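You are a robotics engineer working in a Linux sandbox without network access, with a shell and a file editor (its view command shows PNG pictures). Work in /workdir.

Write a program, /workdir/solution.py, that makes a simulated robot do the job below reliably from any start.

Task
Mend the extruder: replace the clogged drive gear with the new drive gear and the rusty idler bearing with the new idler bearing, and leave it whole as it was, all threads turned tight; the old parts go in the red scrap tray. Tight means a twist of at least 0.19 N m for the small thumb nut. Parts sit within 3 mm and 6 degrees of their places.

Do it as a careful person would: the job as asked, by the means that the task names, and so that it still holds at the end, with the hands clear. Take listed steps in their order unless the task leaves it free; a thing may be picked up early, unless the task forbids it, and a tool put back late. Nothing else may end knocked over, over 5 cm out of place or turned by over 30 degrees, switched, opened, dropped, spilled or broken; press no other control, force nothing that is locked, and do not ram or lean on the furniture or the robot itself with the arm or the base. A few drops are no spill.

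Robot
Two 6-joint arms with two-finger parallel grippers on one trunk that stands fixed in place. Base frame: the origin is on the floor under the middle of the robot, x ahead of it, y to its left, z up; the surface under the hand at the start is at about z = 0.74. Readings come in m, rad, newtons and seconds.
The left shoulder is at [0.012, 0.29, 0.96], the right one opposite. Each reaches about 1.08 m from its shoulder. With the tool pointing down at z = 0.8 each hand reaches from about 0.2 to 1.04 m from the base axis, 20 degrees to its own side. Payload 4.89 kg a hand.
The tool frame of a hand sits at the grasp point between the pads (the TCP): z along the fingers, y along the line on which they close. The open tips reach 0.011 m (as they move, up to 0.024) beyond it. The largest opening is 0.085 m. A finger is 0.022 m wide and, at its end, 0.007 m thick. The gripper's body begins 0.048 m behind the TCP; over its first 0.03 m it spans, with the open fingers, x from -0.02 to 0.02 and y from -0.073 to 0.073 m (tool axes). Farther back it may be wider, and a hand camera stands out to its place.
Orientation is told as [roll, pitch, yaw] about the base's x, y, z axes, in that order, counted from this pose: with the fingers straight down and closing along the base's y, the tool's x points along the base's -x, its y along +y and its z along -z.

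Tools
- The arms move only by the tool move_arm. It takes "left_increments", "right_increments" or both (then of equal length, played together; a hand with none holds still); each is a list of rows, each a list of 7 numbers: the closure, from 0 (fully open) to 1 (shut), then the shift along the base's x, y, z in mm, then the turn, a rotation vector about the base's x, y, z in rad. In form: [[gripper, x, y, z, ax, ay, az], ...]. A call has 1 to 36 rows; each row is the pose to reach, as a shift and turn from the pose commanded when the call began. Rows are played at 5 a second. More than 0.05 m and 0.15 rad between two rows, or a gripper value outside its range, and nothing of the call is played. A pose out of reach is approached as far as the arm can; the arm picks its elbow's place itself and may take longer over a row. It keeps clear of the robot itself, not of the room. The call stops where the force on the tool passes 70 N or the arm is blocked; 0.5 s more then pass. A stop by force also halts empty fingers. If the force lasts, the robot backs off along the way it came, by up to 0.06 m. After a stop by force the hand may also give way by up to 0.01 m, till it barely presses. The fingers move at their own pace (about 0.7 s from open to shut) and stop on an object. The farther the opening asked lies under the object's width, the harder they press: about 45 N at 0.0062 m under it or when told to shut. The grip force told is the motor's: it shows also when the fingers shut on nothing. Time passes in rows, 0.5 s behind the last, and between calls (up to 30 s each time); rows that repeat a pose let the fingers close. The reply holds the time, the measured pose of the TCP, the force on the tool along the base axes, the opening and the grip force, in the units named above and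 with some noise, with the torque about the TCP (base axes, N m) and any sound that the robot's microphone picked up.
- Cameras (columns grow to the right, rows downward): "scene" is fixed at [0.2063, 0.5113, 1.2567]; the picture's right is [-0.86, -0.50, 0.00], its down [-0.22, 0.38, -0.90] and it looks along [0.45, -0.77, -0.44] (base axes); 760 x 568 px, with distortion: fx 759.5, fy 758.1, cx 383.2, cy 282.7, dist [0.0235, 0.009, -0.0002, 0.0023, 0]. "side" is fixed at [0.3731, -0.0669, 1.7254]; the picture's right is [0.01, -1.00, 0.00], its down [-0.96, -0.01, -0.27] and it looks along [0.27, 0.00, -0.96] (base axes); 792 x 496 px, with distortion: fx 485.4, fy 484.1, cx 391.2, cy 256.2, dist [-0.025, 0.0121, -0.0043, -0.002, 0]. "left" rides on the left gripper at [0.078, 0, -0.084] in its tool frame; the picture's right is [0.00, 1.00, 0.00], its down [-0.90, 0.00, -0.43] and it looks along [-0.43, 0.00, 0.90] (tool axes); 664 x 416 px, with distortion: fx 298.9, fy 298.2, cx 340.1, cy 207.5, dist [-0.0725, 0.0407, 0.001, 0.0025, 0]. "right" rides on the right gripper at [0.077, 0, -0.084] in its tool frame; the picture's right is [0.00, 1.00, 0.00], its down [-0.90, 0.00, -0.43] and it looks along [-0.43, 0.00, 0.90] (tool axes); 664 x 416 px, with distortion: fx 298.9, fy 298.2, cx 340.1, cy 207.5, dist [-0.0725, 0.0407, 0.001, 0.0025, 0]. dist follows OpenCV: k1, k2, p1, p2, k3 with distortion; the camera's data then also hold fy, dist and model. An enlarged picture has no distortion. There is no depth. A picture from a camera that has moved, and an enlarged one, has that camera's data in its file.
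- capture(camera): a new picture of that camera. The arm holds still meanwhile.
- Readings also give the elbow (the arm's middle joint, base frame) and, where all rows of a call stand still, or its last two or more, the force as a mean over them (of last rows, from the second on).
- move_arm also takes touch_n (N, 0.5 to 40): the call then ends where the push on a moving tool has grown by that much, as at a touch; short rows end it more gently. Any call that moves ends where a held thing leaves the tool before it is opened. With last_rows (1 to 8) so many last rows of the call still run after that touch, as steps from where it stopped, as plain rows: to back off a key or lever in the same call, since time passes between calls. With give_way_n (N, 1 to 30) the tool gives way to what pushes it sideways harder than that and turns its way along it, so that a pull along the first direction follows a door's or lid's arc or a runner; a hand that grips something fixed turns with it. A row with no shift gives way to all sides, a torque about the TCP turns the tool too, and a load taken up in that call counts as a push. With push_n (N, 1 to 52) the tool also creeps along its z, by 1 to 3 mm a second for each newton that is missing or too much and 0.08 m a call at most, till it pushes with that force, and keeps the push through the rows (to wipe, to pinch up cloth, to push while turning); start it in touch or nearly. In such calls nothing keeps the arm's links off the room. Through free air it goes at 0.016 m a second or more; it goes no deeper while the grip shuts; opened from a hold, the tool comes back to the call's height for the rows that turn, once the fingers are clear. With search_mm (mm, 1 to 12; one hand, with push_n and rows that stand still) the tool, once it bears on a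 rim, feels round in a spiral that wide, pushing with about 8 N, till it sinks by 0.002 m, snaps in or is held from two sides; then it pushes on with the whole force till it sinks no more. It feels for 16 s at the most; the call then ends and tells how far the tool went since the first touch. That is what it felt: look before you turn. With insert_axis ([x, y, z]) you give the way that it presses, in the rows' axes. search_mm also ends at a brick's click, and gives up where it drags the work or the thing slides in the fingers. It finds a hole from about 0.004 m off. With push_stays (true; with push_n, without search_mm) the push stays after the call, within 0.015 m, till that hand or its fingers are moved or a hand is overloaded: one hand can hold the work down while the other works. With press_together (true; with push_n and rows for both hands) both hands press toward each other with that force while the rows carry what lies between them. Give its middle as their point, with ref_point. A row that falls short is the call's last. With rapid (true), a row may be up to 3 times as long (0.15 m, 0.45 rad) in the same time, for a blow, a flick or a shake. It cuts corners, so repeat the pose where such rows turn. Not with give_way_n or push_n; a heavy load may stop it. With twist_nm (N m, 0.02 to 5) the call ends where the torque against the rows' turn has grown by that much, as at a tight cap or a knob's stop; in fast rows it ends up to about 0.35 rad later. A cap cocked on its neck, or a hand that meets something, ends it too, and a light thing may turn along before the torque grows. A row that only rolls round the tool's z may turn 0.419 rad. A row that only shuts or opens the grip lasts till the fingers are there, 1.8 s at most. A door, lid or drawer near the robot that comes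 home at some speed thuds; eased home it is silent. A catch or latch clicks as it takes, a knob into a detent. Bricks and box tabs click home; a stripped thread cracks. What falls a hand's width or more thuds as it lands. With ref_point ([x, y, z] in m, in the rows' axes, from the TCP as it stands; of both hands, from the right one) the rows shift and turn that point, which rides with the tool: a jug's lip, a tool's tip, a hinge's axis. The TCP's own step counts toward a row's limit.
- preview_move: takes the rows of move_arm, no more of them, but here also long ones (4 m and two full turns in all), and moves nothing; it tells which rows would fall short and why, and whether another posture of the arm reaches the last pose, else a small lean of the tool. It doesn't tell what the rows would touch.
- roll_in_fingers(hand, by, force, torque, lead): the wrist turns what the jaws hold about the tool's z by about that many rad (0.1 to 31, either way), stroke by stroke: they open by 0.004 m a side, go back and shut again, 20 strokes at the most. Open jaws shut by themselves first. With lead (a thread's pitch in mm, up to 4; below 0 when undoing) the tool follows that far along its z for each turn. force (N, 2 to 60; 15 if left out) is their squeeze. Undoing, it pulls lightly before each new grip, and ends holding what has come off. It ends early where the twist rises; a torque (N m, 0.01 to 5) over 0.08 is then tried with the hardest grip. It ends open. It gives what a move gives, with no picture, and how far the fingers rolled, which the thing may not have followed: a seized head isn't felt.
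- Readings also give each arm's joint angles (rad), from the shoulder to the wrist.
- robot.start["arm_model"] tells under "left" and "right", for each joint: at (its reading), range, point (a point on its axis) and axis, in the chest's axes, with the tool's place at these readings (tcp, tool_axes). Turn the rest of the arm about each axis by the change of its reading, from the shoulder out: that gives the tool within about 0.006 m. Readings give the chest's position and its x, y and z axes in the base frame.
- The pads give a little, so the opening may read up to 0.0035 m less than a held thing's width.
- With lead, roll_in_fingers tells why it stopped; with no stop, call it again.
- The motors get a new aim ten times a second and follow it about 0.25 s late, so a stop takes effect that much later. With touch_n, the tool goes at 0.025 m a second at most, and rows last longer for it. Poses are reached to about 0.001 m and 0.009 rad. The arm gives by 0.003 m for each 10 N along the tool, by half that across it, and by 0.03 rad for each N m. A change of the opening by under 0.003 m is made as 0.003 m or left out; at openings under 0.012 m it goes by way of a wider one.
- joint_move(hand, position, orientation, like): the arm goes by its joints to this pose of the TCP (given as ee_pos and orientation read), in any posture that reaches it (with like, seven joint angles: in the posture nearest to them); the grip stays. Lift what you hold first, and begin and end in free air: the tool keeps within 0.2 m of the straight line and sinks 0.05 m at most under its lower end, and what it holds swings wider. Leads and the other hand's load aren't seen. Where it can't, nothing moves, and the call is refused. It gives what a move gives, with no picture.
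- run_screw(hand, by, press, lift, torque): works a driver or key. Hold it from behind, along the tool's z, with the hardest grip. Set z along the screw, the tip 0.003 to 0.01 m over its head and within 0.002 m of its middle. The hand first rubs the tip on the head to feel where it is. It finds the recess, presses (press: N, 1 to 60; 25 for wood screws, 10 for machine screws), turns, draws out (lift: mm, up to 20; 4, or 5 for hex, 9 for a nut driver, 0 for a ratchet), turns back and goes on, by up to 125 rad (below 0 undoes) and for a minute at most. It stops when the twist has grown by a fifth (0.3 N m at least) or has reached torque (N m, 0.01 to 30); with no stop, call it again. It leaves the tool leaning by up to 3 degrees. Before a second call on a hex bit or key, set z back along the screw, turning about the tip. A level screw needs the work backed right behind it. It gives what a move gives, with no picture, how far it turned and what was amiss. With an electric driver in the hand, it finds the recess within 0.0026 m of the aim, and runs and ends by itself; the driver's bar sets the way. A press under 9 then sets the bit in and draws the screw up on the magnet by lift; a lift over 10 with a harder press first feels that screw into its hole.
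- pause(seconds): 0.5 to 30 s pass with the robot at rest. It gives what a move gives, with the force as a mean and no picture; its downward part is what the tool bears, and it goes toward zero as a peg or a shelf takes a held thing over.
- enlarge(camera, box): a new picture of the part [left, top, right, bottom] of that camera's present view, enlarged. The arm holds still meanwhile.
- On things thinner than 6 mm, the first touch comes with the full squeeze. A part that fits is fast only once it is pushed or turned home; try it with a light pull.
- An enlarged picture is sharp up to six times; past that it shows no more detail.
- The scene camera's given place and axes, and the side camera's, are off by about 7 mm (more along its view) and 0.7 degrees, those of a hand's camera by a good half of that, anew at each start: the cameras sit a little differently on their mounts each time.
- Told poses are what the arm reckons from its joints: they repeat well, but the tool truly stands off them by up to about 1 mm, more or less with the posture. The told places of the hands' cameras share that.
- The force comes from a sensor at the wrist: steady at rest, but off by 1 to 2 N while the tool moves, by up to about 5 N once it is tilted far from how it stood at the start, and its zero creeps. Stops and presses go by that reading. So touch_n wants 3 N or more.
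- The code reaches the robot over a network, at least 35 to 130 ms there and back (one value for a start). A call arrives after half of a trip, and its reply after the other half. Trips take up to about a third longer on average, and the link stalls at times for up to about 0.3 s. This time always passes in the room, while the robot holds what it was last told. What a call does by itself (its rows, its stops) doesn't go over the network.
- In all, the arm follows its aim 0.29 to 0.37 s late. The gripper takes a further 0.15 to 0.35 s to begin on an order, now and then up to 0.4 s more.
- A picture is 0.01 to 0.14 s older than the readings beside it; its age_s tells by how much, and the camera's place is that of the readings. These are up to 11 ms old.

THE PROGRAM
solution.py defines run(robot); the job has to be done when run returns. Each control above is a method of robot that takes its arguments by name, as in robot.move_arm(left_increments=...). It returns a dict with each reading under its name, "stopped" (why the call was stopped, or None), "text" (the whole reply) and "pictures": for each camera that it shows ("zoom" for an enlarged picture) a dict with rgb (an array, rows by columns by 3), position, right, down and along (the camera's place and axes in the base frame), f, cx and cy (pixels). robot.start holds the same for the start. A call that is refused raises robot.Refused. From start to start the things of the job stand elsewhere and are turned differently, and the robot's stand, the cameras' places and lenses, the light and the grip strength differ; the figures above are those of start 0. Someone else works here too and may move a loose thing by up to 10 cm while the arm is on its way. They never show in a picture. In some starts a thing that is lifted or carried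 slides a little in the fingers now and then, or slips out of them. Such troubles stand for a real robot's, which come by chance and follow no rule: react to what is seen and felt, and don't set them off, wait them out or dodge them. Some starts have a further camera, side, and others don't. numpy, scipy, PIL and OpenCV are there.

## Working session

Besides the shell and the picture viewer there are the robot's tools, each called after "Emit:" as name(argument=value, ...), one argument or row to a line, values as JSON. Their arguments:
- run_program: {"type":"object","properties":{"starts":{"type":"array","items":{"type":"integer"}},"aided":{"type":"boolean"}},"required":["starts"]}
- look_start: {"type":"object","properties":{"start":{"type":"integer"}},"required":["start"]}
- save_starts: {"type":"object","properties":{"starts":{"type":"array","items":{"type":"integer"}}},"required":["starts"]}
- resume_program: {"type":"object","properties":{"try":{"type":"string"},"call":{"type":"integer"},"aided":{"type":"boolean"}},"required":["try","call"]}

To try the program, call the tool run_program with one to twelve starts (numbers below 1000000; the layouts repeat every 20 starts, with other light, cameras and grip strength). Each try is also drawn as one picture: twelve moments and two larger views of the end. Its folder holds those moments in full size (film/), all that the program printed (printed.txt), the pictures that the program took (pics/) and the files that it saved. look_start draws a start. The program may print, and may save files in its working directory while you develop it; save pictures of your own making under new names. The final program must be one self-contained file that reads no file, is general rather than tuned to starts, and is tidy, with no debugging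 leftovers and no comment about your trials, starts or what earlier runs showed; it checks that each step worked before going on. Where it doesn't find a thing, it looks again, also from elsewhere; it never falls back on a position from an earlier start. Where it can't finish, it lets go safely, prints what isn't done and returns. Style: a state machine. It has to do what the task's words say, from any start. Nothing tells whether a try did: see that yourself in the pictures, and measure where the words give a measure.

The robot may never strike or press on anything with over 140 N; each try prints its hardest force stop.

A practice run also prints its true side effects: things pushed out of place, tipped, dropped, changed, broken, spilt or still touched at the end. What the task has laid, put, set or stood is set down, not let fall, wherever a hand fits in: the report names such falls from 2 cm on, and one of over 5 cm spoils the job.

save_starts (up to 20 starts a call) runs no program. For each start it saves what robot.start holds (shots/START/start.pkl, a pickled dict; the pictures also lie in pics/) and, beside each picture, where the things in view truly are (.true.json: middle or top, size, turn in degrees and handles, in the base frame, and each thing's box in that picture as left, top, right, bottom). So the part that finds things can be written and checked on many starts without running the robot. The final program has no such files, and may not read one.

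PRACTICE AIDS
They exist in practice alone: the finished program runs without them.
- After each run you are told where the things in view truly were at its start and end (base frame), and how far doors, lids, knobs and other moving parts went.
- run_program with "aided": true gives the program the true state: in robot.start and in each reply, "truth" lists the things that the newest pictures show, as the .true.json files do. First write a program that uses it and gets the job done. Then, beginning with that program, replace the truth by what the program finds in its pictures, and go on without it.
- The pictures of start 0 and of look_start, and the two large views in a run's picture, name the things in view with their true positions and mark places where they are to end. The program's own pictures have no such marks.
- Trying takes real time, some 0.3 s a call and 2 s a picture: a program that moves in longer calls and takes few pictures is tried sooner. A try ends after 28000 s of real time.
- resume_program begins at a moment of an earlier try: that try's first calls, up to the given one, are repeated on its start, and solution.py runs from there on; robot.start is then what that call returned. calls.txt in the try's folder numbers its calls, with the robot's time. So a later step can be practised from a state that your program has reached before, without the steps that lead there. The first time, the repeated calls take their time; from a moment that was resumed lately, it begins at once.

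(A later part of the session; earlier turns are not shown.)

View /workdir/dev/m_scene.png

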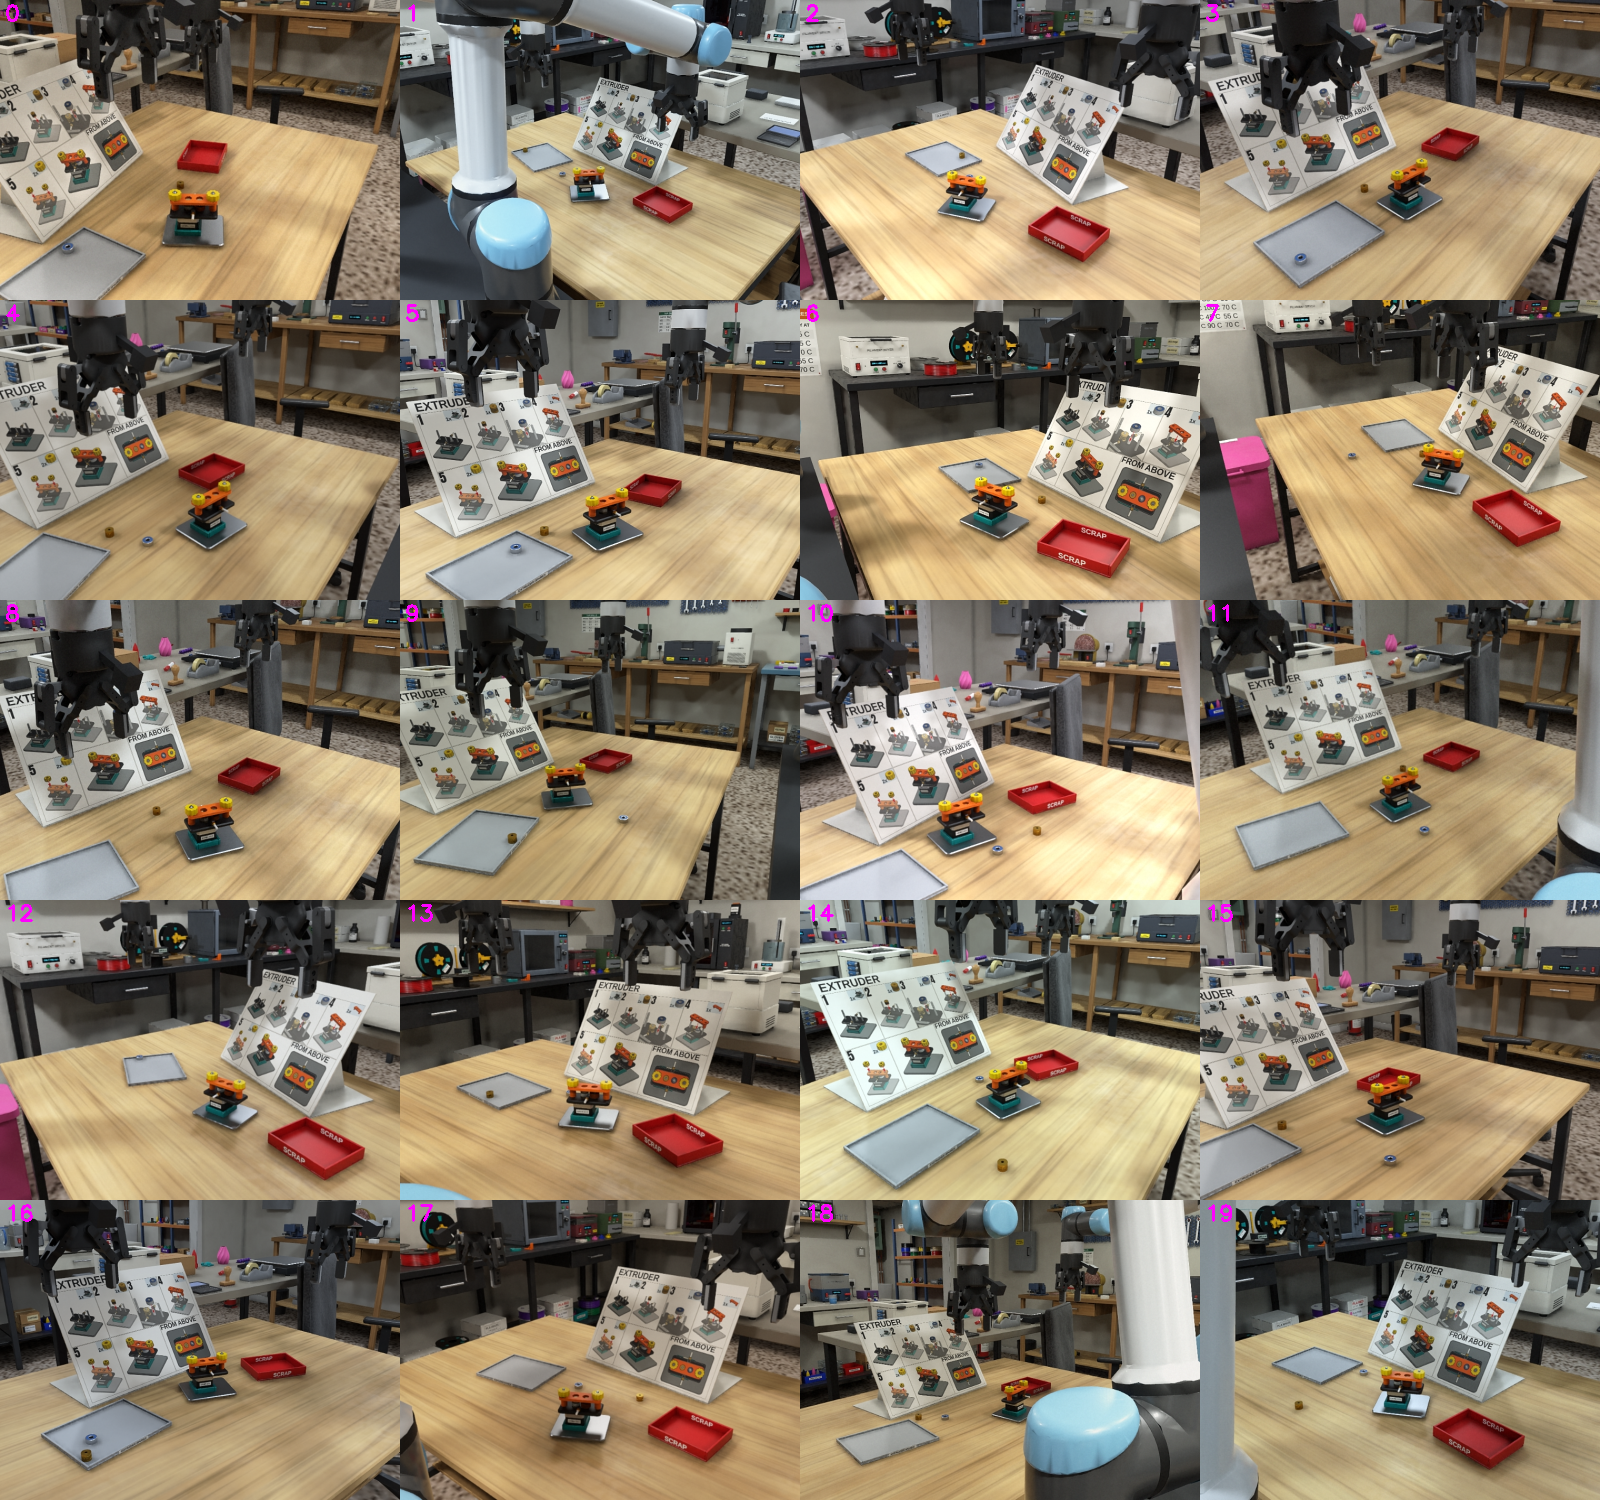

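View /workdir/dev/m_left.png

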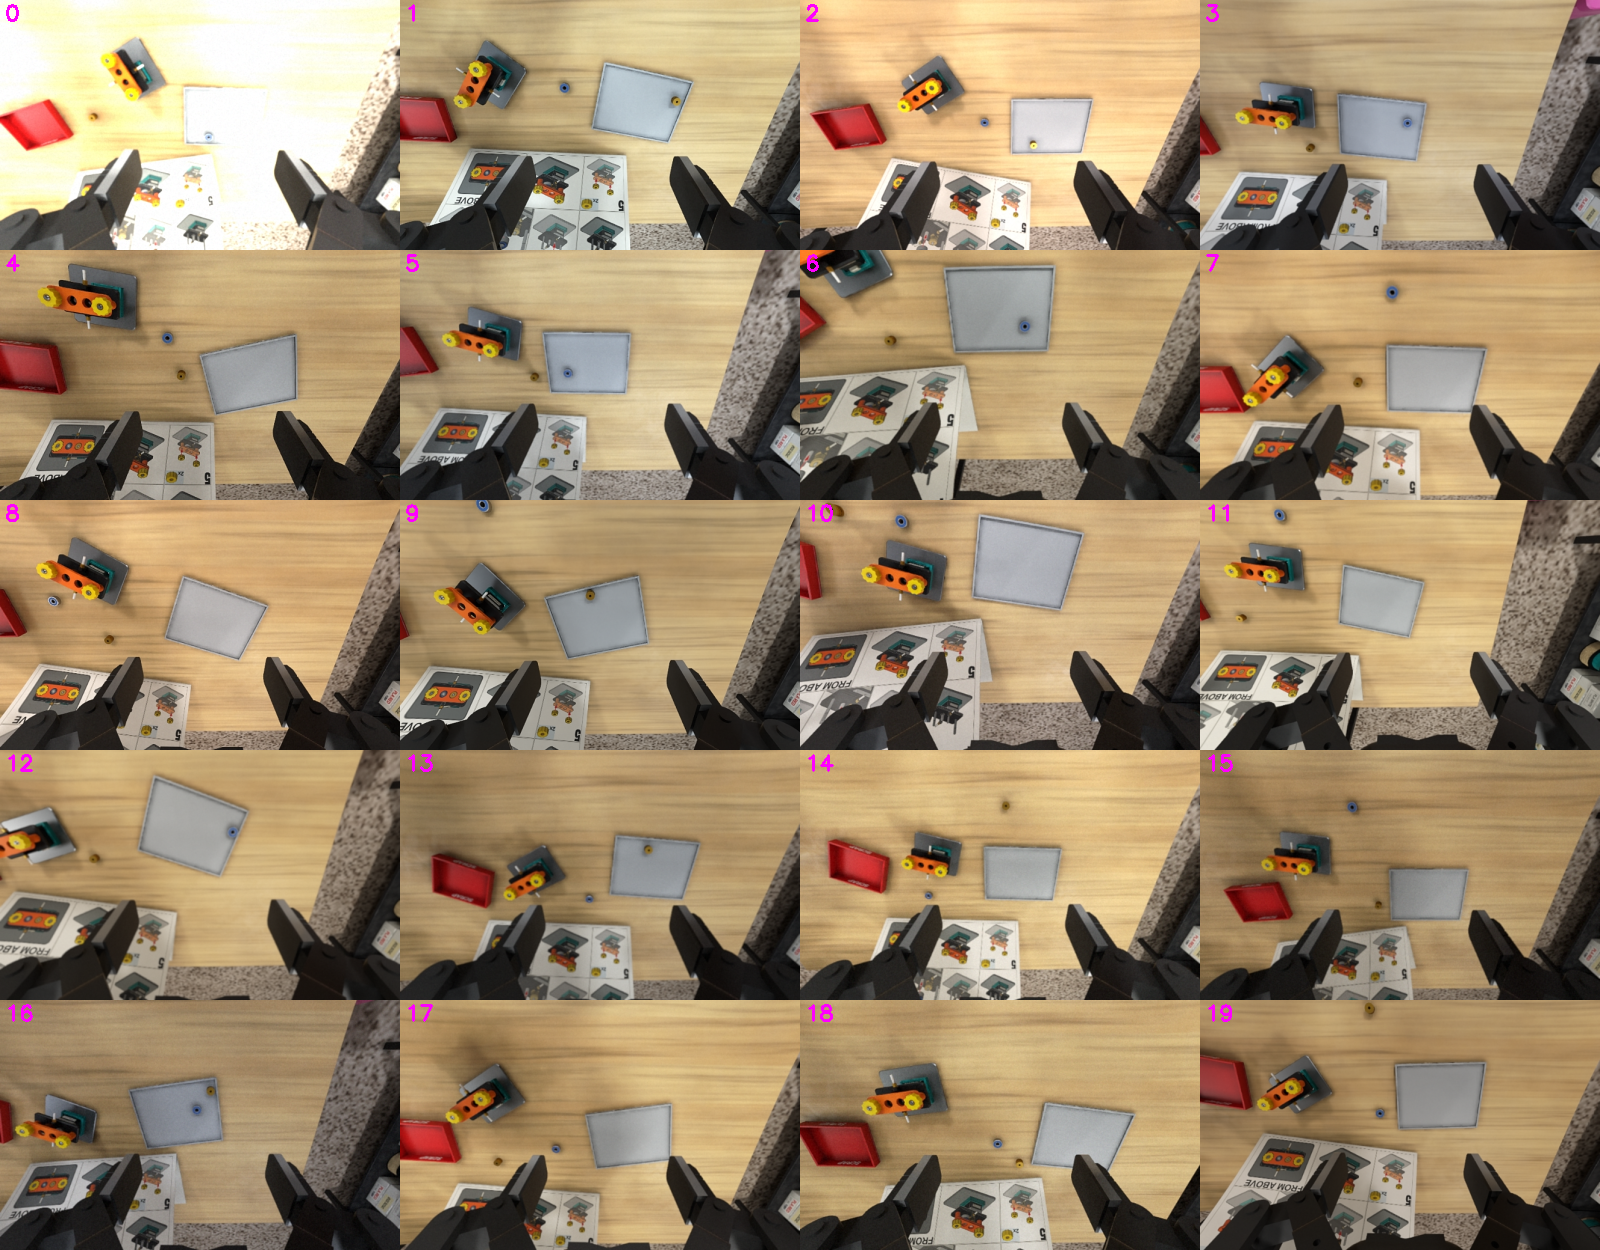

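View /workdir/dev/m_side.png

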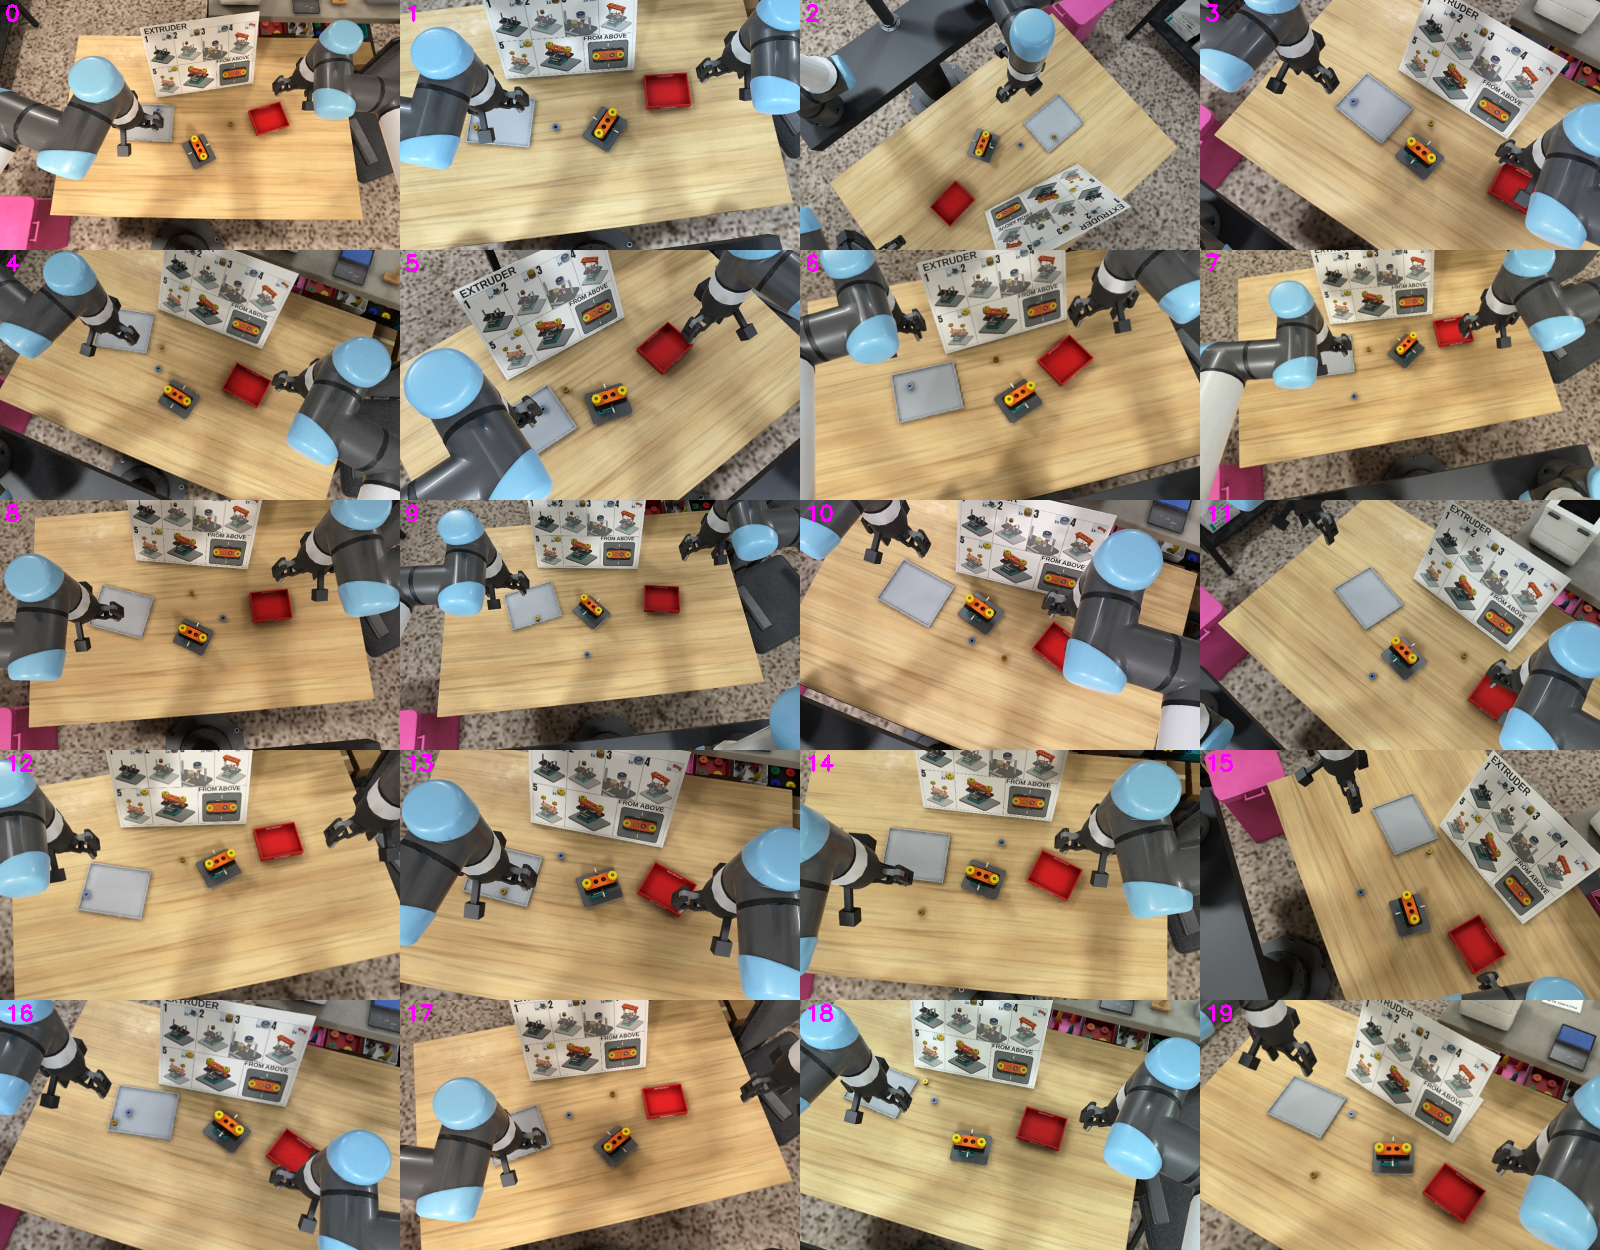

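```bash
cd /workdir; cat > dev/base.py <<'E'
import numpy as np, cv2, pickle, time
from scipy.spatial.transform import Rotation as Rot
R0=np.diag([-1.,1,-1])
def rot(o): return Rot.from_euler('xyz',o).as_matrix()@R0
def Rz(a): return Rot.from_rotvec([0,0,a]).as_matrix()
class B:
    def __init__(s,robot):
        s.r=robot; s.last=robot.start; s.g={h:max(0,min(1,1-robot.start[h+'_opening']/0.085)) for h in('left','right')}; s.n=0
    def call(s,name,**k):
        o=getattr(s.r,name)(**k)
        if 'left_ee_pos' in o or 'right_ee_pos' in o:
            s.last={**s.last,**o}
        return o
    def pos(s,h): return np.array(s.last[h+'_ee_pos'],float)
    def R(s,h): return rot(s.last[h+'_orientation'])
    def go(s,h,p=None,R=None,g=None,step=0.04,hold=0,**k):
        p0,Ra=s.pos(h),s.R(h)
        d=np.zeros(3) if p is None else np.array(p)-p0
        w=np.zeros(3) if R is None else Rot.from_matrix(R@Ra.T).as_rotvec()
        if g is not None: s.g[h]=g
        n=max(1,int(np.ceil(max(np.linalg.norm(d)/step,np.linalg.norm(w)/0.14))))
        rows=[[s.g[h],*(d*1000*i/n),*(w*i/n)] for i in range(1,n+1)]
        rows+= [rows[-1]]*hold
        rows=[[float(x) for x in r] for r in rows]
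        return s.call('move_arm',**{h+'_increments':rows},**k)
    def save(s,name,o):
        pickle.dump({k:v for k,v in o.items()},open(name+'.pkl','wb'))
        for c,p in o['pictures'].items(): cv2.imwrite(f'{name}_{c}.png',p['rgb'][...,::-1])
    def brief(s,tag,h,o=None):
        o=o or s.last
        print(tag,'t',o.get('clock'),'p',o.get(h+'_ee_pos'),'o',o.get(h+'_orientation'),'F',o.get(h+'_wrist_force'),'T',o.get(h+'_torque'),'open',o.get(h+'_opening'),'gf',o.get(h+'_finger_force'),'stop',o.get('stopped'))
def proj(p,X):
    d=np.asarray(X,float)-p['position']
    x,y,z=d@p['right'],d@p['down'],d@p['along']
    x=x/z;y=y/z
    if 'dist' in p and p['dist'] is not None:
        k1,k2,p1,p2,k3=p['dist'];r2=x*x+y*y;f=1+k1*r2+k2*r2*r2+k3*r2**3
        x,y=x*f+2*p1*x*y+p2*(r2+2*x*x),y*f+p1*(r2+2*y*y)+2*p2*x*y
    return np.stack([p['f']*x+p['cx'],p.get('fy',p['f'])*y+p['cy']],-1)
def thing(o,name): return [t for t in (o['truth']['things'] if isinstance(o['truth'],dict) else o['truth']) if t['name']==name]
E
cat > dev/t1.py <<'E'
def run(robot):
    b=B(robot)
    print(robot.start['truth'])
    print([x for x in dir(robot) if not x.startswith('_')])
    ex=np.array(thing(robot.start,'extruder body')[0]['centre']); yaw=np.radians(thing(robot.start,'extruder body')[0]['yaw'])
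    o=b.call('enlarge',camera='side',box=[276,22,514,193]); b.save('leaf',o); print(o['text']); print({k:v for k,v in o['pictures']['zoom'].items() if k!='rgb'},o['pictures']['zoom']['rgb'].shape)
    o=b.go('left',[0.62,-0.07,1.0],rot([0,-0.6,0])); print(o['text'],o['pictures'].keys())
    o=b.call('capture',camera='left'); b.save('leaf2',o); print(o['text'],o.keys())
    o=b.call('enlarge',camera='left',box=[130,0,550,300]); b.save('leaf3',o)
    for i,(yw,pt,h) in enumerate([(0,0,0.06),(yaw+np.pi,0,0.05),(yaw+np.pi/2,0,0.05),(yaw+np.pi/2,-0.7,0.05)]):
        R=rot([0,pt,yw])
        tgt=np.array([ex[0],ex[1],0.81])
        p=tgt-R[:,2]*(h+0.025)
        b.go('left',b.pos('left')+[0,0,0.03])
        o=b.go('left',p,R); b.brief('v','left')
        o=b.call('capture',camera='left'); b.save(f'v{i}',o)
        u=proj(o['pictures']['left'],tgt-[0,0,0.01])
        o=b.call('enlarge',camera='left',box=[int(u[0]-120),int(u[1]-90),int(u[0]+120),int(u[1]+90)]); b.save(f'z{i}',o)
        print({k:v for k,v in o['pictures']['zoom'].items() if k!='rgb'},o['pictures']['zoom']['rgb'].shape)
E
cat dev/base.py dev/t1.py > solution.py
```

```text
(no output)
```

Emit:
run_program(
  starts=[20],
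  aided=true,
)

```text
start 20: the program ran to its end; ended at 16 s after 20 calls; force stops 0; side effects: none; picture: runs/002_start20/film.png
truly, at the start (base frame, m): extruder body middle [0.549, -0.067, 0.787], turned -152.0 degrees; new drive gear middle [0.665, -0.197, 0.747], turned -149.0 degrees; new idler bearing middle [0.721, 0.106, 0.749], turned 66.0 degrees; extruder cover middle [0.549, -0.067, 0.807], turned -152.0 degrees; small thumb nut middle [0.582, -0.05, 0.826], turned -152.0 degrees; small thumb nut middle [0.516, -0.084, 0.826], turned -152.0 degrees; clogged drive gear middle [0.559, -0.062, 0.801], turned -152.0 degrees; rusty idler bearing middle [0.539, -0.072, 0.801], turned -152.0 degrees; red scrap tray top [0.69, -0.353, 0.744], turned -73.0 degrees; scrap tray middle [0.69, -0.353, 0.752], turned -73.0 degrees; extruder spares tray middle [0.668, 0.143, 0.744], turned -91.0 degrees
truly, at the end (base frame, m): extruder body middle [0.549, -0.067, 0.787], turned -152.0 degrees; new drive gear middle [0.665, -0.197, 0.747], turned -149.0 degrees; new idler bearing middle [0.721, 0.106, 0.749], turned 66.0 degrees; extruder cover middle [0.549, -0.067, 0.807], turned -152.0 degrees; small thumb nut middle [0.582, -0.05, 0.826], turned -152.0 degrees; small thumb nut middle [0.516, -0.084, 0.826], turned -152.0 degrees; clogged drive gear middle [0.559, -0.062, 0.801], turned -152.0 degrees; rusty idler bearing middle [0.539, -0.072, 0.801], turned -152.0 degrees; red scrap tray top [0.69, -0.353, 0.744], turned -73.0 degrees; extruder spares tray middle [0.668, 0.143, 0.744], turned -91.0 degrees; scrap tray middle [0.69, -0.353, 0.752], turned -73.0 degrees; leaflet middle [0.911, -0.074, 0.873], turned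 -80.0 degrees
 0.3179, -0.0715, -0.9454]), 'f': 1747.9, 'cx': 384.1, 'cy': 681.8, 'age_s': 0.025} (498, 792, 3)
clock: 2.6
left_ee_pos: [0.6199, -0.0701, 1.0004]
left_orientation: [0.0, -0.6, 0.005]
left_wrist_force: [1.1, 1.6, -0.8]
left_torque: [-0.09, 0.14, -0.03]
left_opening: 0.0853
left_finger_force: 0.0
left_joint angles: [0.651, 0.489, 0.0, 1.569, 2.555, 1.922, 0.565]
left_elbow: [0.2141, 0.294, 1.335]
right_ee_pos: [0.6353, -0.4061, 1.001]
right_orientation: [0.0, 0.0, 0.0]
right_wrist_force: [-0.3, 0.0, 0.1]
right_torque: [-0.01, -0.04, -0.01]
right_opening: 0.0853
right_finger_force: 0.1
right_joint angles: [-0.211, 0.215, 0.0, 1.698, 1.915, 1.571, -0.209]
right_elbow: [0.15, -0.4321, 1.3751]
left joints allow a turn about the tool's z of: [3.491, -2.443]
chest position: [0.0001, -0.0, 0.9599]
chest axes: [[1.0, -0.0001, 0.0], [0.0001, 1.0, 0.0001], [0.0, -0.0001, 1.0]] dict_keys([])
taken dict_keys(['stopped', 'text', 'taken', 'truth', 'pictures'])
v t 5.5 p [0.5494, -0.0668, 0.8951] o [-0.003, -0.002, -0.002] F [0.1, 0.0, 0.3] T [0.0, 0.03, 0.0] open 0.0853 gf 0.0 stop None
{'position': array([ 0.473 , -0.0669,  0.9807]), 'right': array([ 0.0029,  1.    , -0.0022]), 'down': array([ 0.9027, -0.0018,  0.4303]), 'along': array([ 0.4303, -0.0033, -0.9026]), 'f': 674.5, 'cx': 333.3, 'cy': 241.5, 'age_s': 0.032} (415, 664, 3)
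v t 8.3 p [0.5494, -0.0674, 0.8858] o [0.002, 0.005, 0.487] F [-0.1, 0.1, 0.7] T [-0.03, -0.01, 0.0] open 0.0853 gf 0.1 stop None
{'position': array([ 0.4821, -0.1038,  0.9715]), 'right': array([-0.4678,  0.8838,  0.0033]), 'down': array([0.8004, 0.4222, 0.4255]), 'along': array([ 0.3747,  0.2017, -0.905 ]), 'f': 675.1, 'cx': 330.9, 'cy': 222.9, 'age_s': 0.022} (415, 664, 3)
v t 12.8 p [0.5486, -0.0669, 0.8852] o [0.0, 0.003, -1.08] F [-0.2, -0.1, 0.7] T [0.01, -0.02, 0.01] open 0.0853 gf 0.0 stop None
{'position': array([5.127e-01, 2.000e-04, 9.708e-01]), 'right': array([ 8.832e-01,  4.691e-01, -4.000e-04]), 'down': array([ 0.4244, -0.7987,  0.4266]), 'along': array([ 0.1998, -0.3769, -0.9045]), 'f': 675.1, 'cx': 330.9, 'cy': 222.9, 'age_s': 0.036} (415, 664, 3)
v t 16.0 p [0.5267, -0.0248, 0.8674] o [0.002, -0.701, -1.08] F [1.1, 0.2, 0.6] T [0.08, 0.21, -0.07] open 0.0853 gf 0.0 stop None
{'position': array([0.4736, 0.075 , 0.8831]), 'right': array([8.826e-01, 4.702e-01, 2.000e-04]), 'down': array([ 0.1936, -0.3636,  0.9112]), 'along': array([ 0.4285, -0.8041, -0.412 ]), 'f': 674.5, 'cx': 335.7, 'cy': 246.1, 'age_s': 0.026} (415, 664, 3)
```

```bash
cd /workdir; ls runs/002_start20 runs/002_start20/*/ ; head -c 2500 runs/002_start20/printed.txt; cat runs/002_start20/calls.txt | cut -c1-200 | head -8
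```

```text
runs/002_start20:
calls.txt
film
film.png
leaf.pkl
leaf2.pkl
leaf2_left.png
leaf3.pkl
leaf3_zoom.png
leaf_zoom.png
pics
printed.txt
solution.py
v0.pkl
v0_left.png
v1.pkl
v1_left.png
v2.pkl
v2_left.png
v3.pkl
v3_left.png
z0.pkl
z0_zoom.png
z1.pkl
z1_zoom.png
z2.pkl
z2_zoom.png
z3.pkl
z3_zoom.png

runs/002_start20/film/:
00_0s.png
01_0s.png
02_6s.png
03_6s.png
04_6s.png
05_6s.png
06_13s.png
07_13s.png
08_13s.png
09_13s.png
10_16s.png
11_16s.png

runs/002_start20/pics/:
000_left.json
000_left.png
000_right.json
000_right.png
000_scene.json
000_scene.png
000_side.json
000_side.png
001_zoom.json
001_zoom.png
003_left.json
003_left.png
004_zoom.json
004_zoom.png
008_left.json
008_left.png
009_zoom.json
009_zoom.png
012_left.json
012_left.png
013_zoom.json
013_zoom.png
017_left.json
017_left.png
018_zoom.json
018_zoom.png
021_left.json
021_left.png
022_zoom.json
022_zoom.png
[{'name': 'extruder body', 'centre': [0.549, -0.067, 0.787], 'size': [0.12, 0.1, 0.095], 'yaw': -152.0, 'tilt': 0, 'foot_top_z': [0.74, 0.835]}, {'name': 'new drive gear', 'centre': [0.665, -0.197, 0.747], 'size': [0.018, 0.018, 0.014], 'yaw': -149.0, 'tilt': 0, 'foot_top_z': [0.74, 0.754]}, {'name': 'new idler bearing', 'centre': [0.721, 0.106, 0.749], 'size': [0.022, 0.022, 0.01], 'yaw': 66.0, 'tilt': 0, 'foot_top_z': [0.744, 0.754]}, {'name': 'extruder cover', 'centre': [0.549, -0.067, 0.807], 'size': [0.092, 0.032, 0.026], 'yaw': -152.0, 'tilt': 0, 'foot_top_z': [0.794, 0.82]}, {'name': 'small thumb nut', 'centre': [0.582, -0.05, 0.826], 'size': [0.025, 0.025, 0.012], 'yaw': -152.0, 'tilt': 0, 'foot_top_z': [0.82, 0.832]}, {'name': 'small thumb nut', 'centre': [0.516, -0.084, 0.826], 'size': [0.025, 0.025, 0.012], 'yaw': -152.0, 'tilt': 0, 'foot_top_z': [0.82, 0.832]}, {'name': 'clogged drive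 gear', 'centre': [0.559, -0.062, 0.801], 'size': [0.018, 0.018, 0.014], 'yaw': -152.0, 'tilt': 0, 'foot_top_z': [0.794, 0.808]}, {'name': 'rusty idler bearing', 'centre': [0.539, -0.072, 0.801], 'size': [0.022, 0.022, 0.01], 'yaw': -152.0, 'tilt': 0, 'foot_top_z': [0.796, 0.806]}, {'name': 'red scrap tray', 'top': [0.69, -0.353, 0.744], 'size': [0.128, 0.098], 'yaw': -73.0}, {'name': 'scrap tray', 'centre': [0.69, -0.353, 0.752], 'size': [0.14, 0.11, 0.024], 'yaw': -73.0, 'tilt': 0, 'foot_top_z': [0.74, 0.764]}, {'name': 'extruder spares tray', 'centre': [0.668, 0.143, 0.744], 'size': [0.2, 0.16, 0.009], 'yaw': -91.0, 'tilt': 0, 'foot_top_z': [0.74, 0.749]}]
['Refused', 'start']
2.90 times; it has an f, cx and cy of its own
{'position': array([ 0.3021, -0.011 ,  1.7369]), 'right': array([-0.2193, -0.9756,  0.    ]), 'down': array([-0.9224,  0.2074, -0.3259]), 'along': array([ 0.3179, -0.0715, -0.9454]), 'f': 1747.9, 'cx': 384.1, 'cy': 681.8, 'age_s': 0.025} (498, 792, 3)
clock: 2.6
left_ee_pos: [0.6199, -0.0701, 1.0004]
left_orientation: [0.0, -0.6, 0.005]
left_wrist_force: [1.1, 1.6, -0.8]
left_torque: [-0.09, 0.14, -0.03]
left_opening: 0.0853
left_finger_force: 0.0
left_joint angles: [0.651, 0.489, 0.0, 1.569, 2.555, 1.922, 0.565]
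left_elbow: [0.2141, 0.294, 1.335]
right_ee_pos: [0.6353, -0.4061, 1.001]
right_orientation: [0.0, 0.0, 0.0]
right_wrist_force: [-0.3, 0.0, 0.1]
right_torque: [-0.01, -0.04, -0.01]
right_opening: 0.0853
right_finger_force: 0.1
right_joint angles: [-0.211, 0.215, 0.0, 1.698, 1.915, 1.571, -0.209]
right_elbow: [0.15, -0.4321, 1.3751]
lef1 0.1 s enlarge
2 2.6 s move_arm
3 2.6 s capture
4 2.8 s enlarge
5 3.8 s move_arm
6 5.5 s move_arm
7 5.6 s capture
8 5.8 s enlarge
```

View /workdir/runs/002_start20/leaf3_zoom.png

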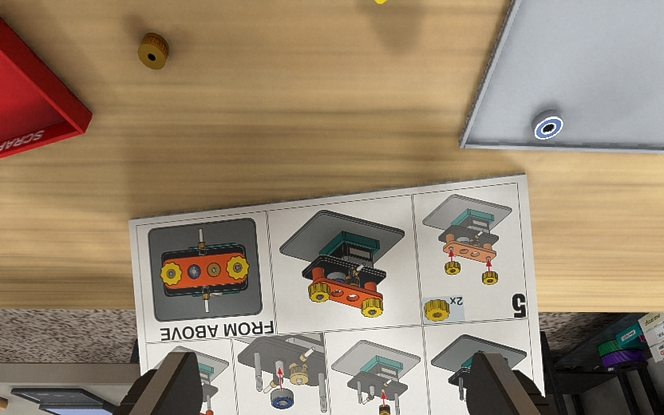

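```bash
cd /workdir/runs/002_start20; python3 -c "
import cv2,numpy as np
z=[cv2.imread(f'z{i}_zoom.png') for i in range(4)]
cv2.imwrite('/workdir/dev/a.png',np.vstack([np.hstack(z[:2]),np.hstack(z[2:])]))"
```

```text
(no output)
```

View /workdir/dev/a.png

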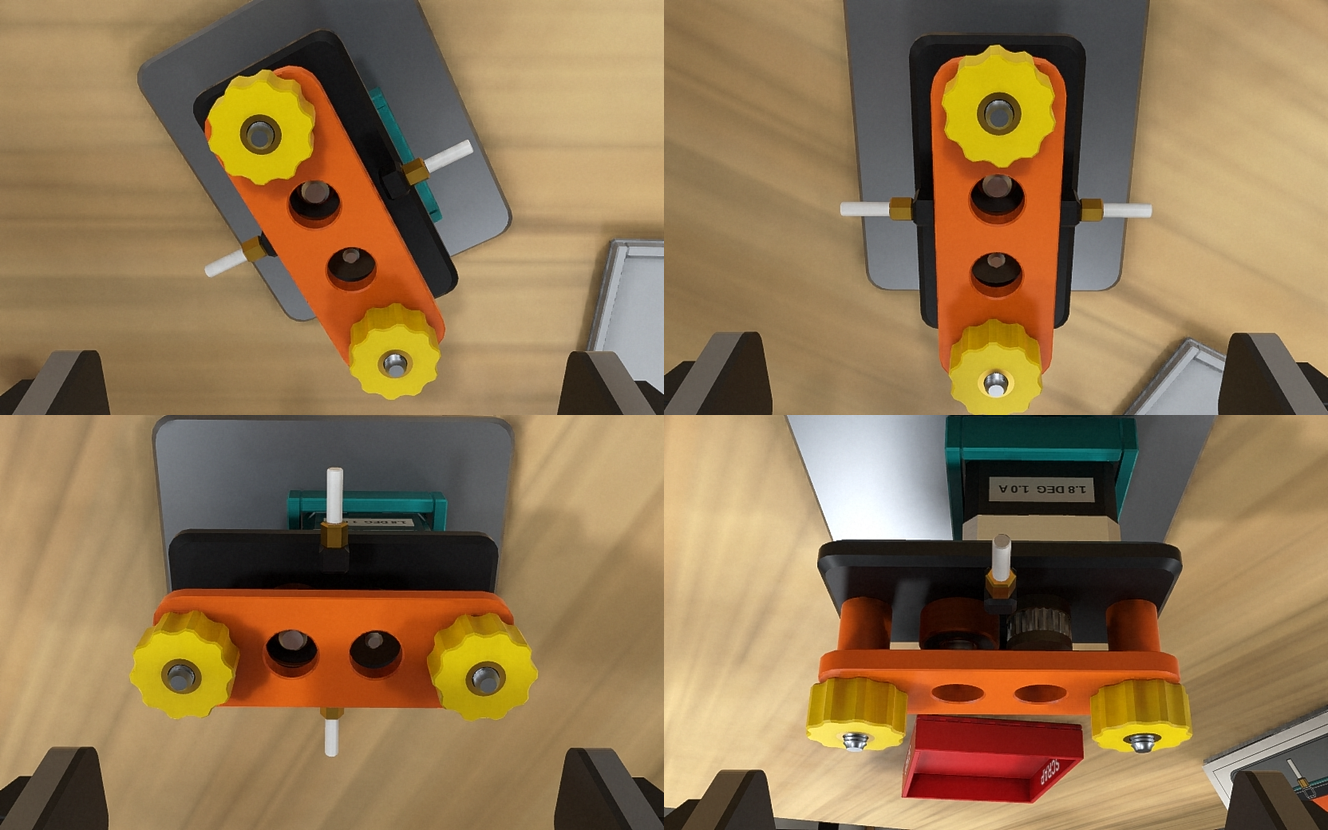

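View /workdir/runs/002_start20/leaf_zoom.png

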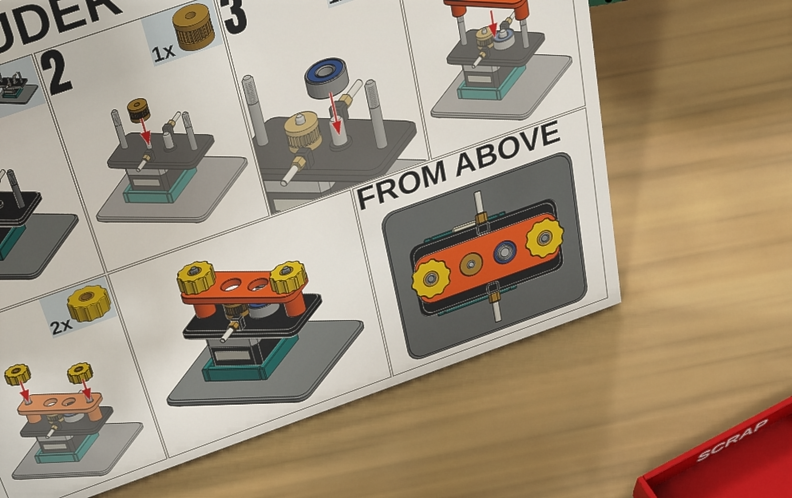

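```bash
cd /workdir; cat >> dev/base.py <<'E'
def snap(b,h,name,tgt=None,w=70):
    o=b.call('capture',camera=h)
    if tgt is None: b.save(name,{**b.last,**o}); return o
    u=proj(o['pictures'][h],tgt); hh=w*416/664
    l=int(np.clip(u[0]-w,0,663-2*w)); t=int(np.clip(u[1]-hh,0,415-2*hh))
    o=b.call('enlarge',camera=h,box=[l,t,int(l+2*w),int(t+2*hh)]); b.save(name,{**b.last,**o}); return o
def G(w): return 1-w/0.085
E
cat > dev/t2.py <<'E'
def run(robot):
    b=B(robot); h='right'
    T=thing(robot.start,'extruder body')[0]
    ex=np.array(T['centre']); yaw=np.radians(T['yaw'])
    nuts=[np.array(t['centre']) for t in thing(robot.start,'small thumb nut')]
    b.go('left',[0.5,0.42,1.05])
    b.go(h,[0.45,-0.25,0.80],rot([0,0,0]))
    for w in (0.085,0.06,0.04,0.03,0.02,0.0):
        b.go(h,[0.45,-0.25,0.772],g=G(w),hold=4); b.brief(f'w{w}',h)
        b.go(h,[0.45,-0.25,0.74],step=0.002,touch_n=4); b.brief('  touch',h)
    b.go(h,[0.45,-0.25,0.9],g=G(0.04))
    n=nuts[1]
    b.go(h,[n[0],n[1],0.88]); b.brief('above',h)
    o=b.go(h,[n[0],n[1],0.8455],step=0.005,touch_n=5); b.brief('at',h)
    snap(b,h,'at',n)
    o=b.go(h,g=G(0.021),hold=4); b.brief('grip',h)
    snap(b,h,'grip',n)
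    o=b.call('roll_in_fingers',hand=h,by=-3.0,lead=-1.0,force=40); print(o['text'])
    snap(b,h,'roll',n)
E
cat dev/base.py dev/t2.py > solution.py
```

```text
(no output)
```

Emit:
run_program(
  starts=[20],
  aided=true,
)

```text
start 20: the program ran to its end; ended at 61 s after 25 calls; force stops 0; side effects: none; picture: runs/003_start20/film.png
truly, at the start (base frame, m): extruder body middle [0.549, -0.067, 0.787], turned -152.0 degrees; new drive gear middle [0.665, -0.197, 0.747], turned -149.0 degrees; new idler bearing middle [0.721, 0.106, 0.749], turned 66.0 degrees; extruder cover middle [0.549, -0.067, 0.807], turned -152.0 degrees; small thumb nut middle [0.582, -0.05, 0.826], turned -152.0 degrees; small thumb nut middle [0.516, -0.084, 0.826], turned -152.0 degrees; clogged drive gear middle [0.559, -0.062, 0.801], turned -152.0 degrees; rusty idler bearing middle [0.539, -0.072, 0.801], turned -152.0 degrees; red scrap tray top [0.69, -0.353, 0.744], turned -73.0 degrees; scrap tray middle [0.69, -0.353, 0.752], turned -73.0 degrees; extruder spares tray middle [0.668, 0.143, 0.744], turned -91.0 degrees
truly, at the end (base frame, m): extruder body middle [0.549, -0.067, 0.787], turned -152.0 degrees; new drive gear middle [0.665, -0.197, 0.747], turned -149.0 degrees; new idler bearing middle [0.721, 0.106, 0.749], turned 66.0 degrees; extruder cover middle [0.549, -0.067, 0.807], turned -152.0 degrees; small thumb nut middle [0.581, -0.05, 0.826], turned -152.0 degrees; small thumb nut middle [0.516, -0.084, 0.826], turned 16.0 degrees; clogged drive gear middle [0.559, -0.062, 0.801], turned -152.0 degrees; rusty idler bearing middle [0.539, -0.072, 0.801], turned -152.0 degrees; red scrap tray top [0.69, -0.353,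 0.744], turned -73.0 degrees; extruder spares tray middle [0.668, 0.143, 0.744], turned -91.0 degrees; scrap tray middle [0.69, -0.353, 0.752], turned -73.0 degrees; leaflet middle [0.911, -0.074, 0.873], turned -80.0 degrees
ies on the row's line, as far along as the tool got
w0.03 t 19.2 p [0.4499, -0.2504, 0.7718] o [0.0, 0.0, 0.0] F [0.5, 0.4, -0.1] T [-0.07, 0.07, -0.02] open 0.0304 gf 0.1 stop None
  touch t 21.2 p [0.4501, -0.2503, 0.7634] o [0.0, 0.0, 0.0] F [-0.8, 0.0, 0.5] T [-0.01, -0.12, 0.0] open 0.0304 gf 0.0 stop stopped in row 7 (right hand): the force on the tool changed by as much as was asked; the commanded pose now lies on the row's line, as far along as the tool got
w0.02 t 23.0 p [0.4505, -0.2492, 0.772] o [0.0, 0.0, 0.0] F [0.1, 0.5, -0.5] T [-0.07, -0.02, -0.03] open 0.0203 gf 0.2 stop None
  touch t 24.9 p [0.4494, -0.2496, 0.7641] o [0.0, 0.0, 0.0] F [0.8, 0.6, 0.5] T [-0.08, 0.06, 0.01] open 0.0203 gf 0.1 stop stopped in row 7 (right hand): the force on the tool changed by as much as was asked; the commanded pose now lies on the row's line, as far along as the tool got
w0.0 t 26.6 p [0.45, -0.2499, 0.7724] o [0.0, 0.0, 0.0] F [-0.1, 0.5, -0.7] T [-0.07, -0.02, -0.02] open 0.0 gf 32.8 stop None
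  touch t 28.6 p [0.4502, -0.2501, 0.7638] o [0.0, 0.0, 0.0] F [0.4, -0.4, 0.6] T [0.02, 0.03, 0.0] open 0.0 gf 32.5 stop stopped in row 7 (right hand): the force on the tool changed by as much as was asked; the commanded pose now lies on the row's line, as far along as the tool got
above t 32.1 p [0.5158, -0.0834, 0.88] o [-0.002, 0.002, 0.0] F [-0.3, 0.2, 0.7] T [-0.03, -0.07, -0.01] open 0.04 gf 0.0 stop None
at t 34.2 p [0.5161, -0.0848, 0.8459] o [0.0, 0.0, 0.0] F [-0.1, 0.6, 1.1] T [-0.08, -0.03, 0.0] open 0.04 gf 0.0 stop None
grip t 36.6 p [0.5161, -0.0843, 0.846] o [0.002, 0.0, 0.0] F [-0.5, 0.1, 0.6] T [0.07, -0.06, -0.01] open 0.0249 gf 16.9 stop None
clock: 61.3
left_ee_pos: [0.5002, 0.4196, 1.0497]
left_orientation: [0.0, 0.0, 0.0]
left_wrist_force: [0.1, -0.1, 0.3]
left_mean force: [-0.04, -0.14, 0.11]
left_torque: [0.02, 0.02, 0.01]
left_opening: 0.0853
left_finger_force: 0.1
left_joint angles: [-0.309, -0.148, 0.0, 1.948, 1.799, 1.571, -0.307]
left_elbow: [0.0021, 0.394, 1.38]
right_ee_pos: [0.5159, -0.0844, 0.8465]
right_orientation: [0.0, 0.0, 0.904]
right_wrist_force: [0.1, 0.1, -0.1]
right_mean force: [-0.02, -0.13, 0.02]
right_torque: [-0.01, -0.01, 0.01]
right_opening: 0.0377
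right_finger_force: 0.2
right_joint angles: [0.396, 0.387, 0.0, 1.923, 2.313, 1.571, -0.508]
right_elbow: [0.2058, -0.352, 1.353]
chest position: [0.0001, 0.0001, 0.9599]
chest axes: [[1.0, 0.0, 0.0], [0.0, 1.0, 0.0], [0.0, 0.0, 1.0]]
fingers rolled: -3.002
strokes: 3
```

```bash
cd /workdir/runs/003_start20; head -12 printed.txt | cut -c1-170; cat calls.txt | tail -8; cat > /workdir/dev/mont.py <<'E'
import sys,cv2,numpy as np
cols=int(sys.argv[1]); W=int(sys.argv[2]); fs=sys.argv[3:]
ims=[]
for f in fs:
    im=cv2.imread(f); H=int(W*416/664)
    im=cv2.resize(im,(W,H),interpolation=cv2.INTER_AREA)
    cv2.putText(im,'/'.join(f.split('/')[-3:])[-34:],(3,12),0,.4,(255,0,255),1)
    ims.append(im)
while len(ims)%cols: ims.append(np.zeros_like(ims[0]))
cv2.imwrite('/workdir/dev/a.png',np.vstack([np.hstack(ims[i:i+cols]) for i in range(0,len(ims),cols)]))
E
python3 /workdir/dev/mont.py 3 500 at_zoom.png grip_zoom.png roll_zoom.png
```

```text
w0.085 t 6.2 p [0.4495, -0.2494, 0.7713] o [0.0, 0.0, 0.0] F [-0.3, -0.1, 0.6] T [0.05, -0.07, -0.01] open 0.0853 gf 0.0 stop None
  touch t 9.5 p [0.45, -0.25, 0.7508] o [0.0, 0.0, 0.0] F [0.5, 0.3, 0.6] T [-0.03, 0.03, -0.02] open 0.0853 gf 0.5 stop stopped in row 13 (right hand): the force on the 
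w0.06 t 11.2 p [0.45, -0.25, 0.7717] o [0.0, 0.0, 0.0] F [0.2, 0.2, -0.5] T [-0.04, 0.02, -0.01] open 0.0603 gf 0.1 stop None
  touch t 13.7 p [0.4498, -0.25, 0.7589] o [0.0, 0.0, 0.0] F [0.9, -0.2, 1.1] T [0.03, 0.05, 0.02] open 0.0603 gf 0.1 stop stopped in row 9 (right hand): the force on the
w0.04 t 15.4 p [0.4506, -0.2506, 0.7715] o [0.0, 0.0, 0.0] F [-0.2, 0.7, -0.5] T [-0.09, -0.01, 0.0] open 0.0403 gf 0.0 stop None
  touch t 17.5 p [0.4502, -0.2502, 0.7624] o [0.0, 0.0, 0.0] F [0.3, 0.7, -0.2] T [-0.11, -0.01, -0.01] open 0.0403 gf 0.0 stop stopped in row 7 (right hand): the force o
w0.03 t 19.2 p [0.4499, -0.2504, 0.7718] o [0.0, 0.0, 0.0] F [0.5, 0.4, -0.1] T [-0.07, 0.07, -0.02] open 0.0304 gf 0.1 stop None
  touch t 21.2 p [0.4501, -0.2503, 0.7634] o [0.0, 0.0, 0.0] F [-0.8, 0.0, 0.5] T [-0.01, -0.12, 0.0] open 0.0304 gf 0.0 stop stopped in row 7 (right hand): the force on 
w0.02 t 23.0 p [0.4505, -0.2492, 0.772] o [0.0, 0.0, 0.0] F [0.1, 0.5, -0.5] T [-0.07, -0.02, -0.03] open 0.0203 gf 0.2 stop None
  touch t 24.9 p [0.4494, -0.2496, 0.7641] o [0.0, 0.0, 0.0] F [0.8, 0.6, 0.5] T [-0.08, 0.06, 0.01] open 0.0203 gf 0.1 stop stopped in row 7 (right hand): the force on t
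w0.0 t 26.6 p [0.45, -0.2499, 0.7724] o [0.0, 0.0, 0.0] F [-0.1, 0.5, -0.7] T [-0.07, -0.02, -0.02] open 0.0 gf 32.8 stop None
  touch t 28.6 p [0.4502, -0.2501, 0.7638] o [0.0, 0.0, 0.0] F [0.4, -0.4, 0.6] T [0.02, 0.03, 0.0] open 0.0 gf 32.5 stop stopped in row 7 (right hand): the force on the 
18 34.3 s capture
19 34.4 s enlarge
20 36.6 s move_arm
21 36.7 s capture
22 36.8 s enlarge
23 61.3 s roll_in_fingers
24 61.4 s capture
25 61.5 s enlarge
```

View /workdir/dev/a.png

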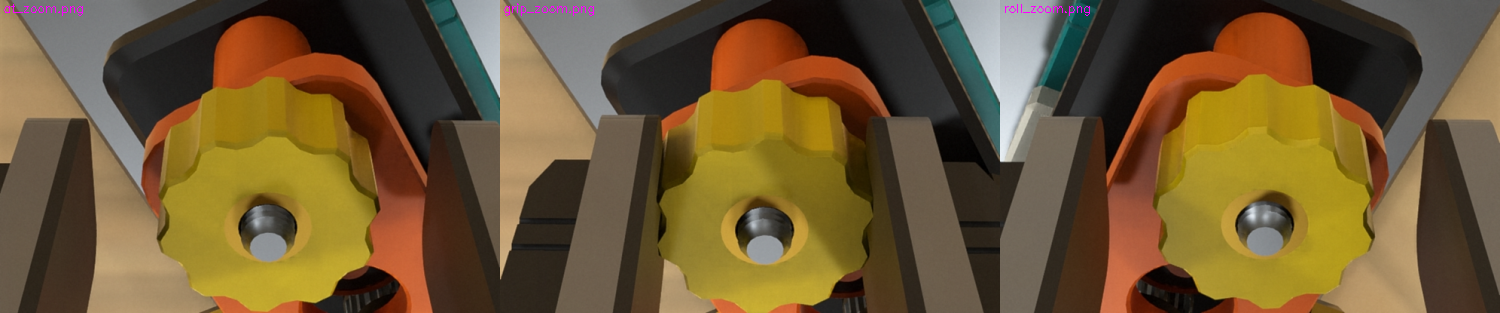

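```bash
cd /workdir; cat > dev/t3.py <<'E'
def tail(o): return ' | '.join(o['text'].split('chest axes')[1].split('\n')[1:])
def run(robot):
    b=B(robot); h='right'
    for i in range(4):
        o=b.call('roll_in_fingers',hand=h,by=-12.56,lead=-1.0,force=15); b.brief('roll',h,o); print(tail(o))
        o2=snap(b,h,f'roll{i}',b.pos(h)-[0,0,0.02])
        print([(t['centre'],t['yaw']) for t in thing(o2,'small thumb nut')])
        if o[h+'_opening']<0.027: break
E
cat dev/base.py dev/t3.py > solution.py
```

```text
(no output)
```

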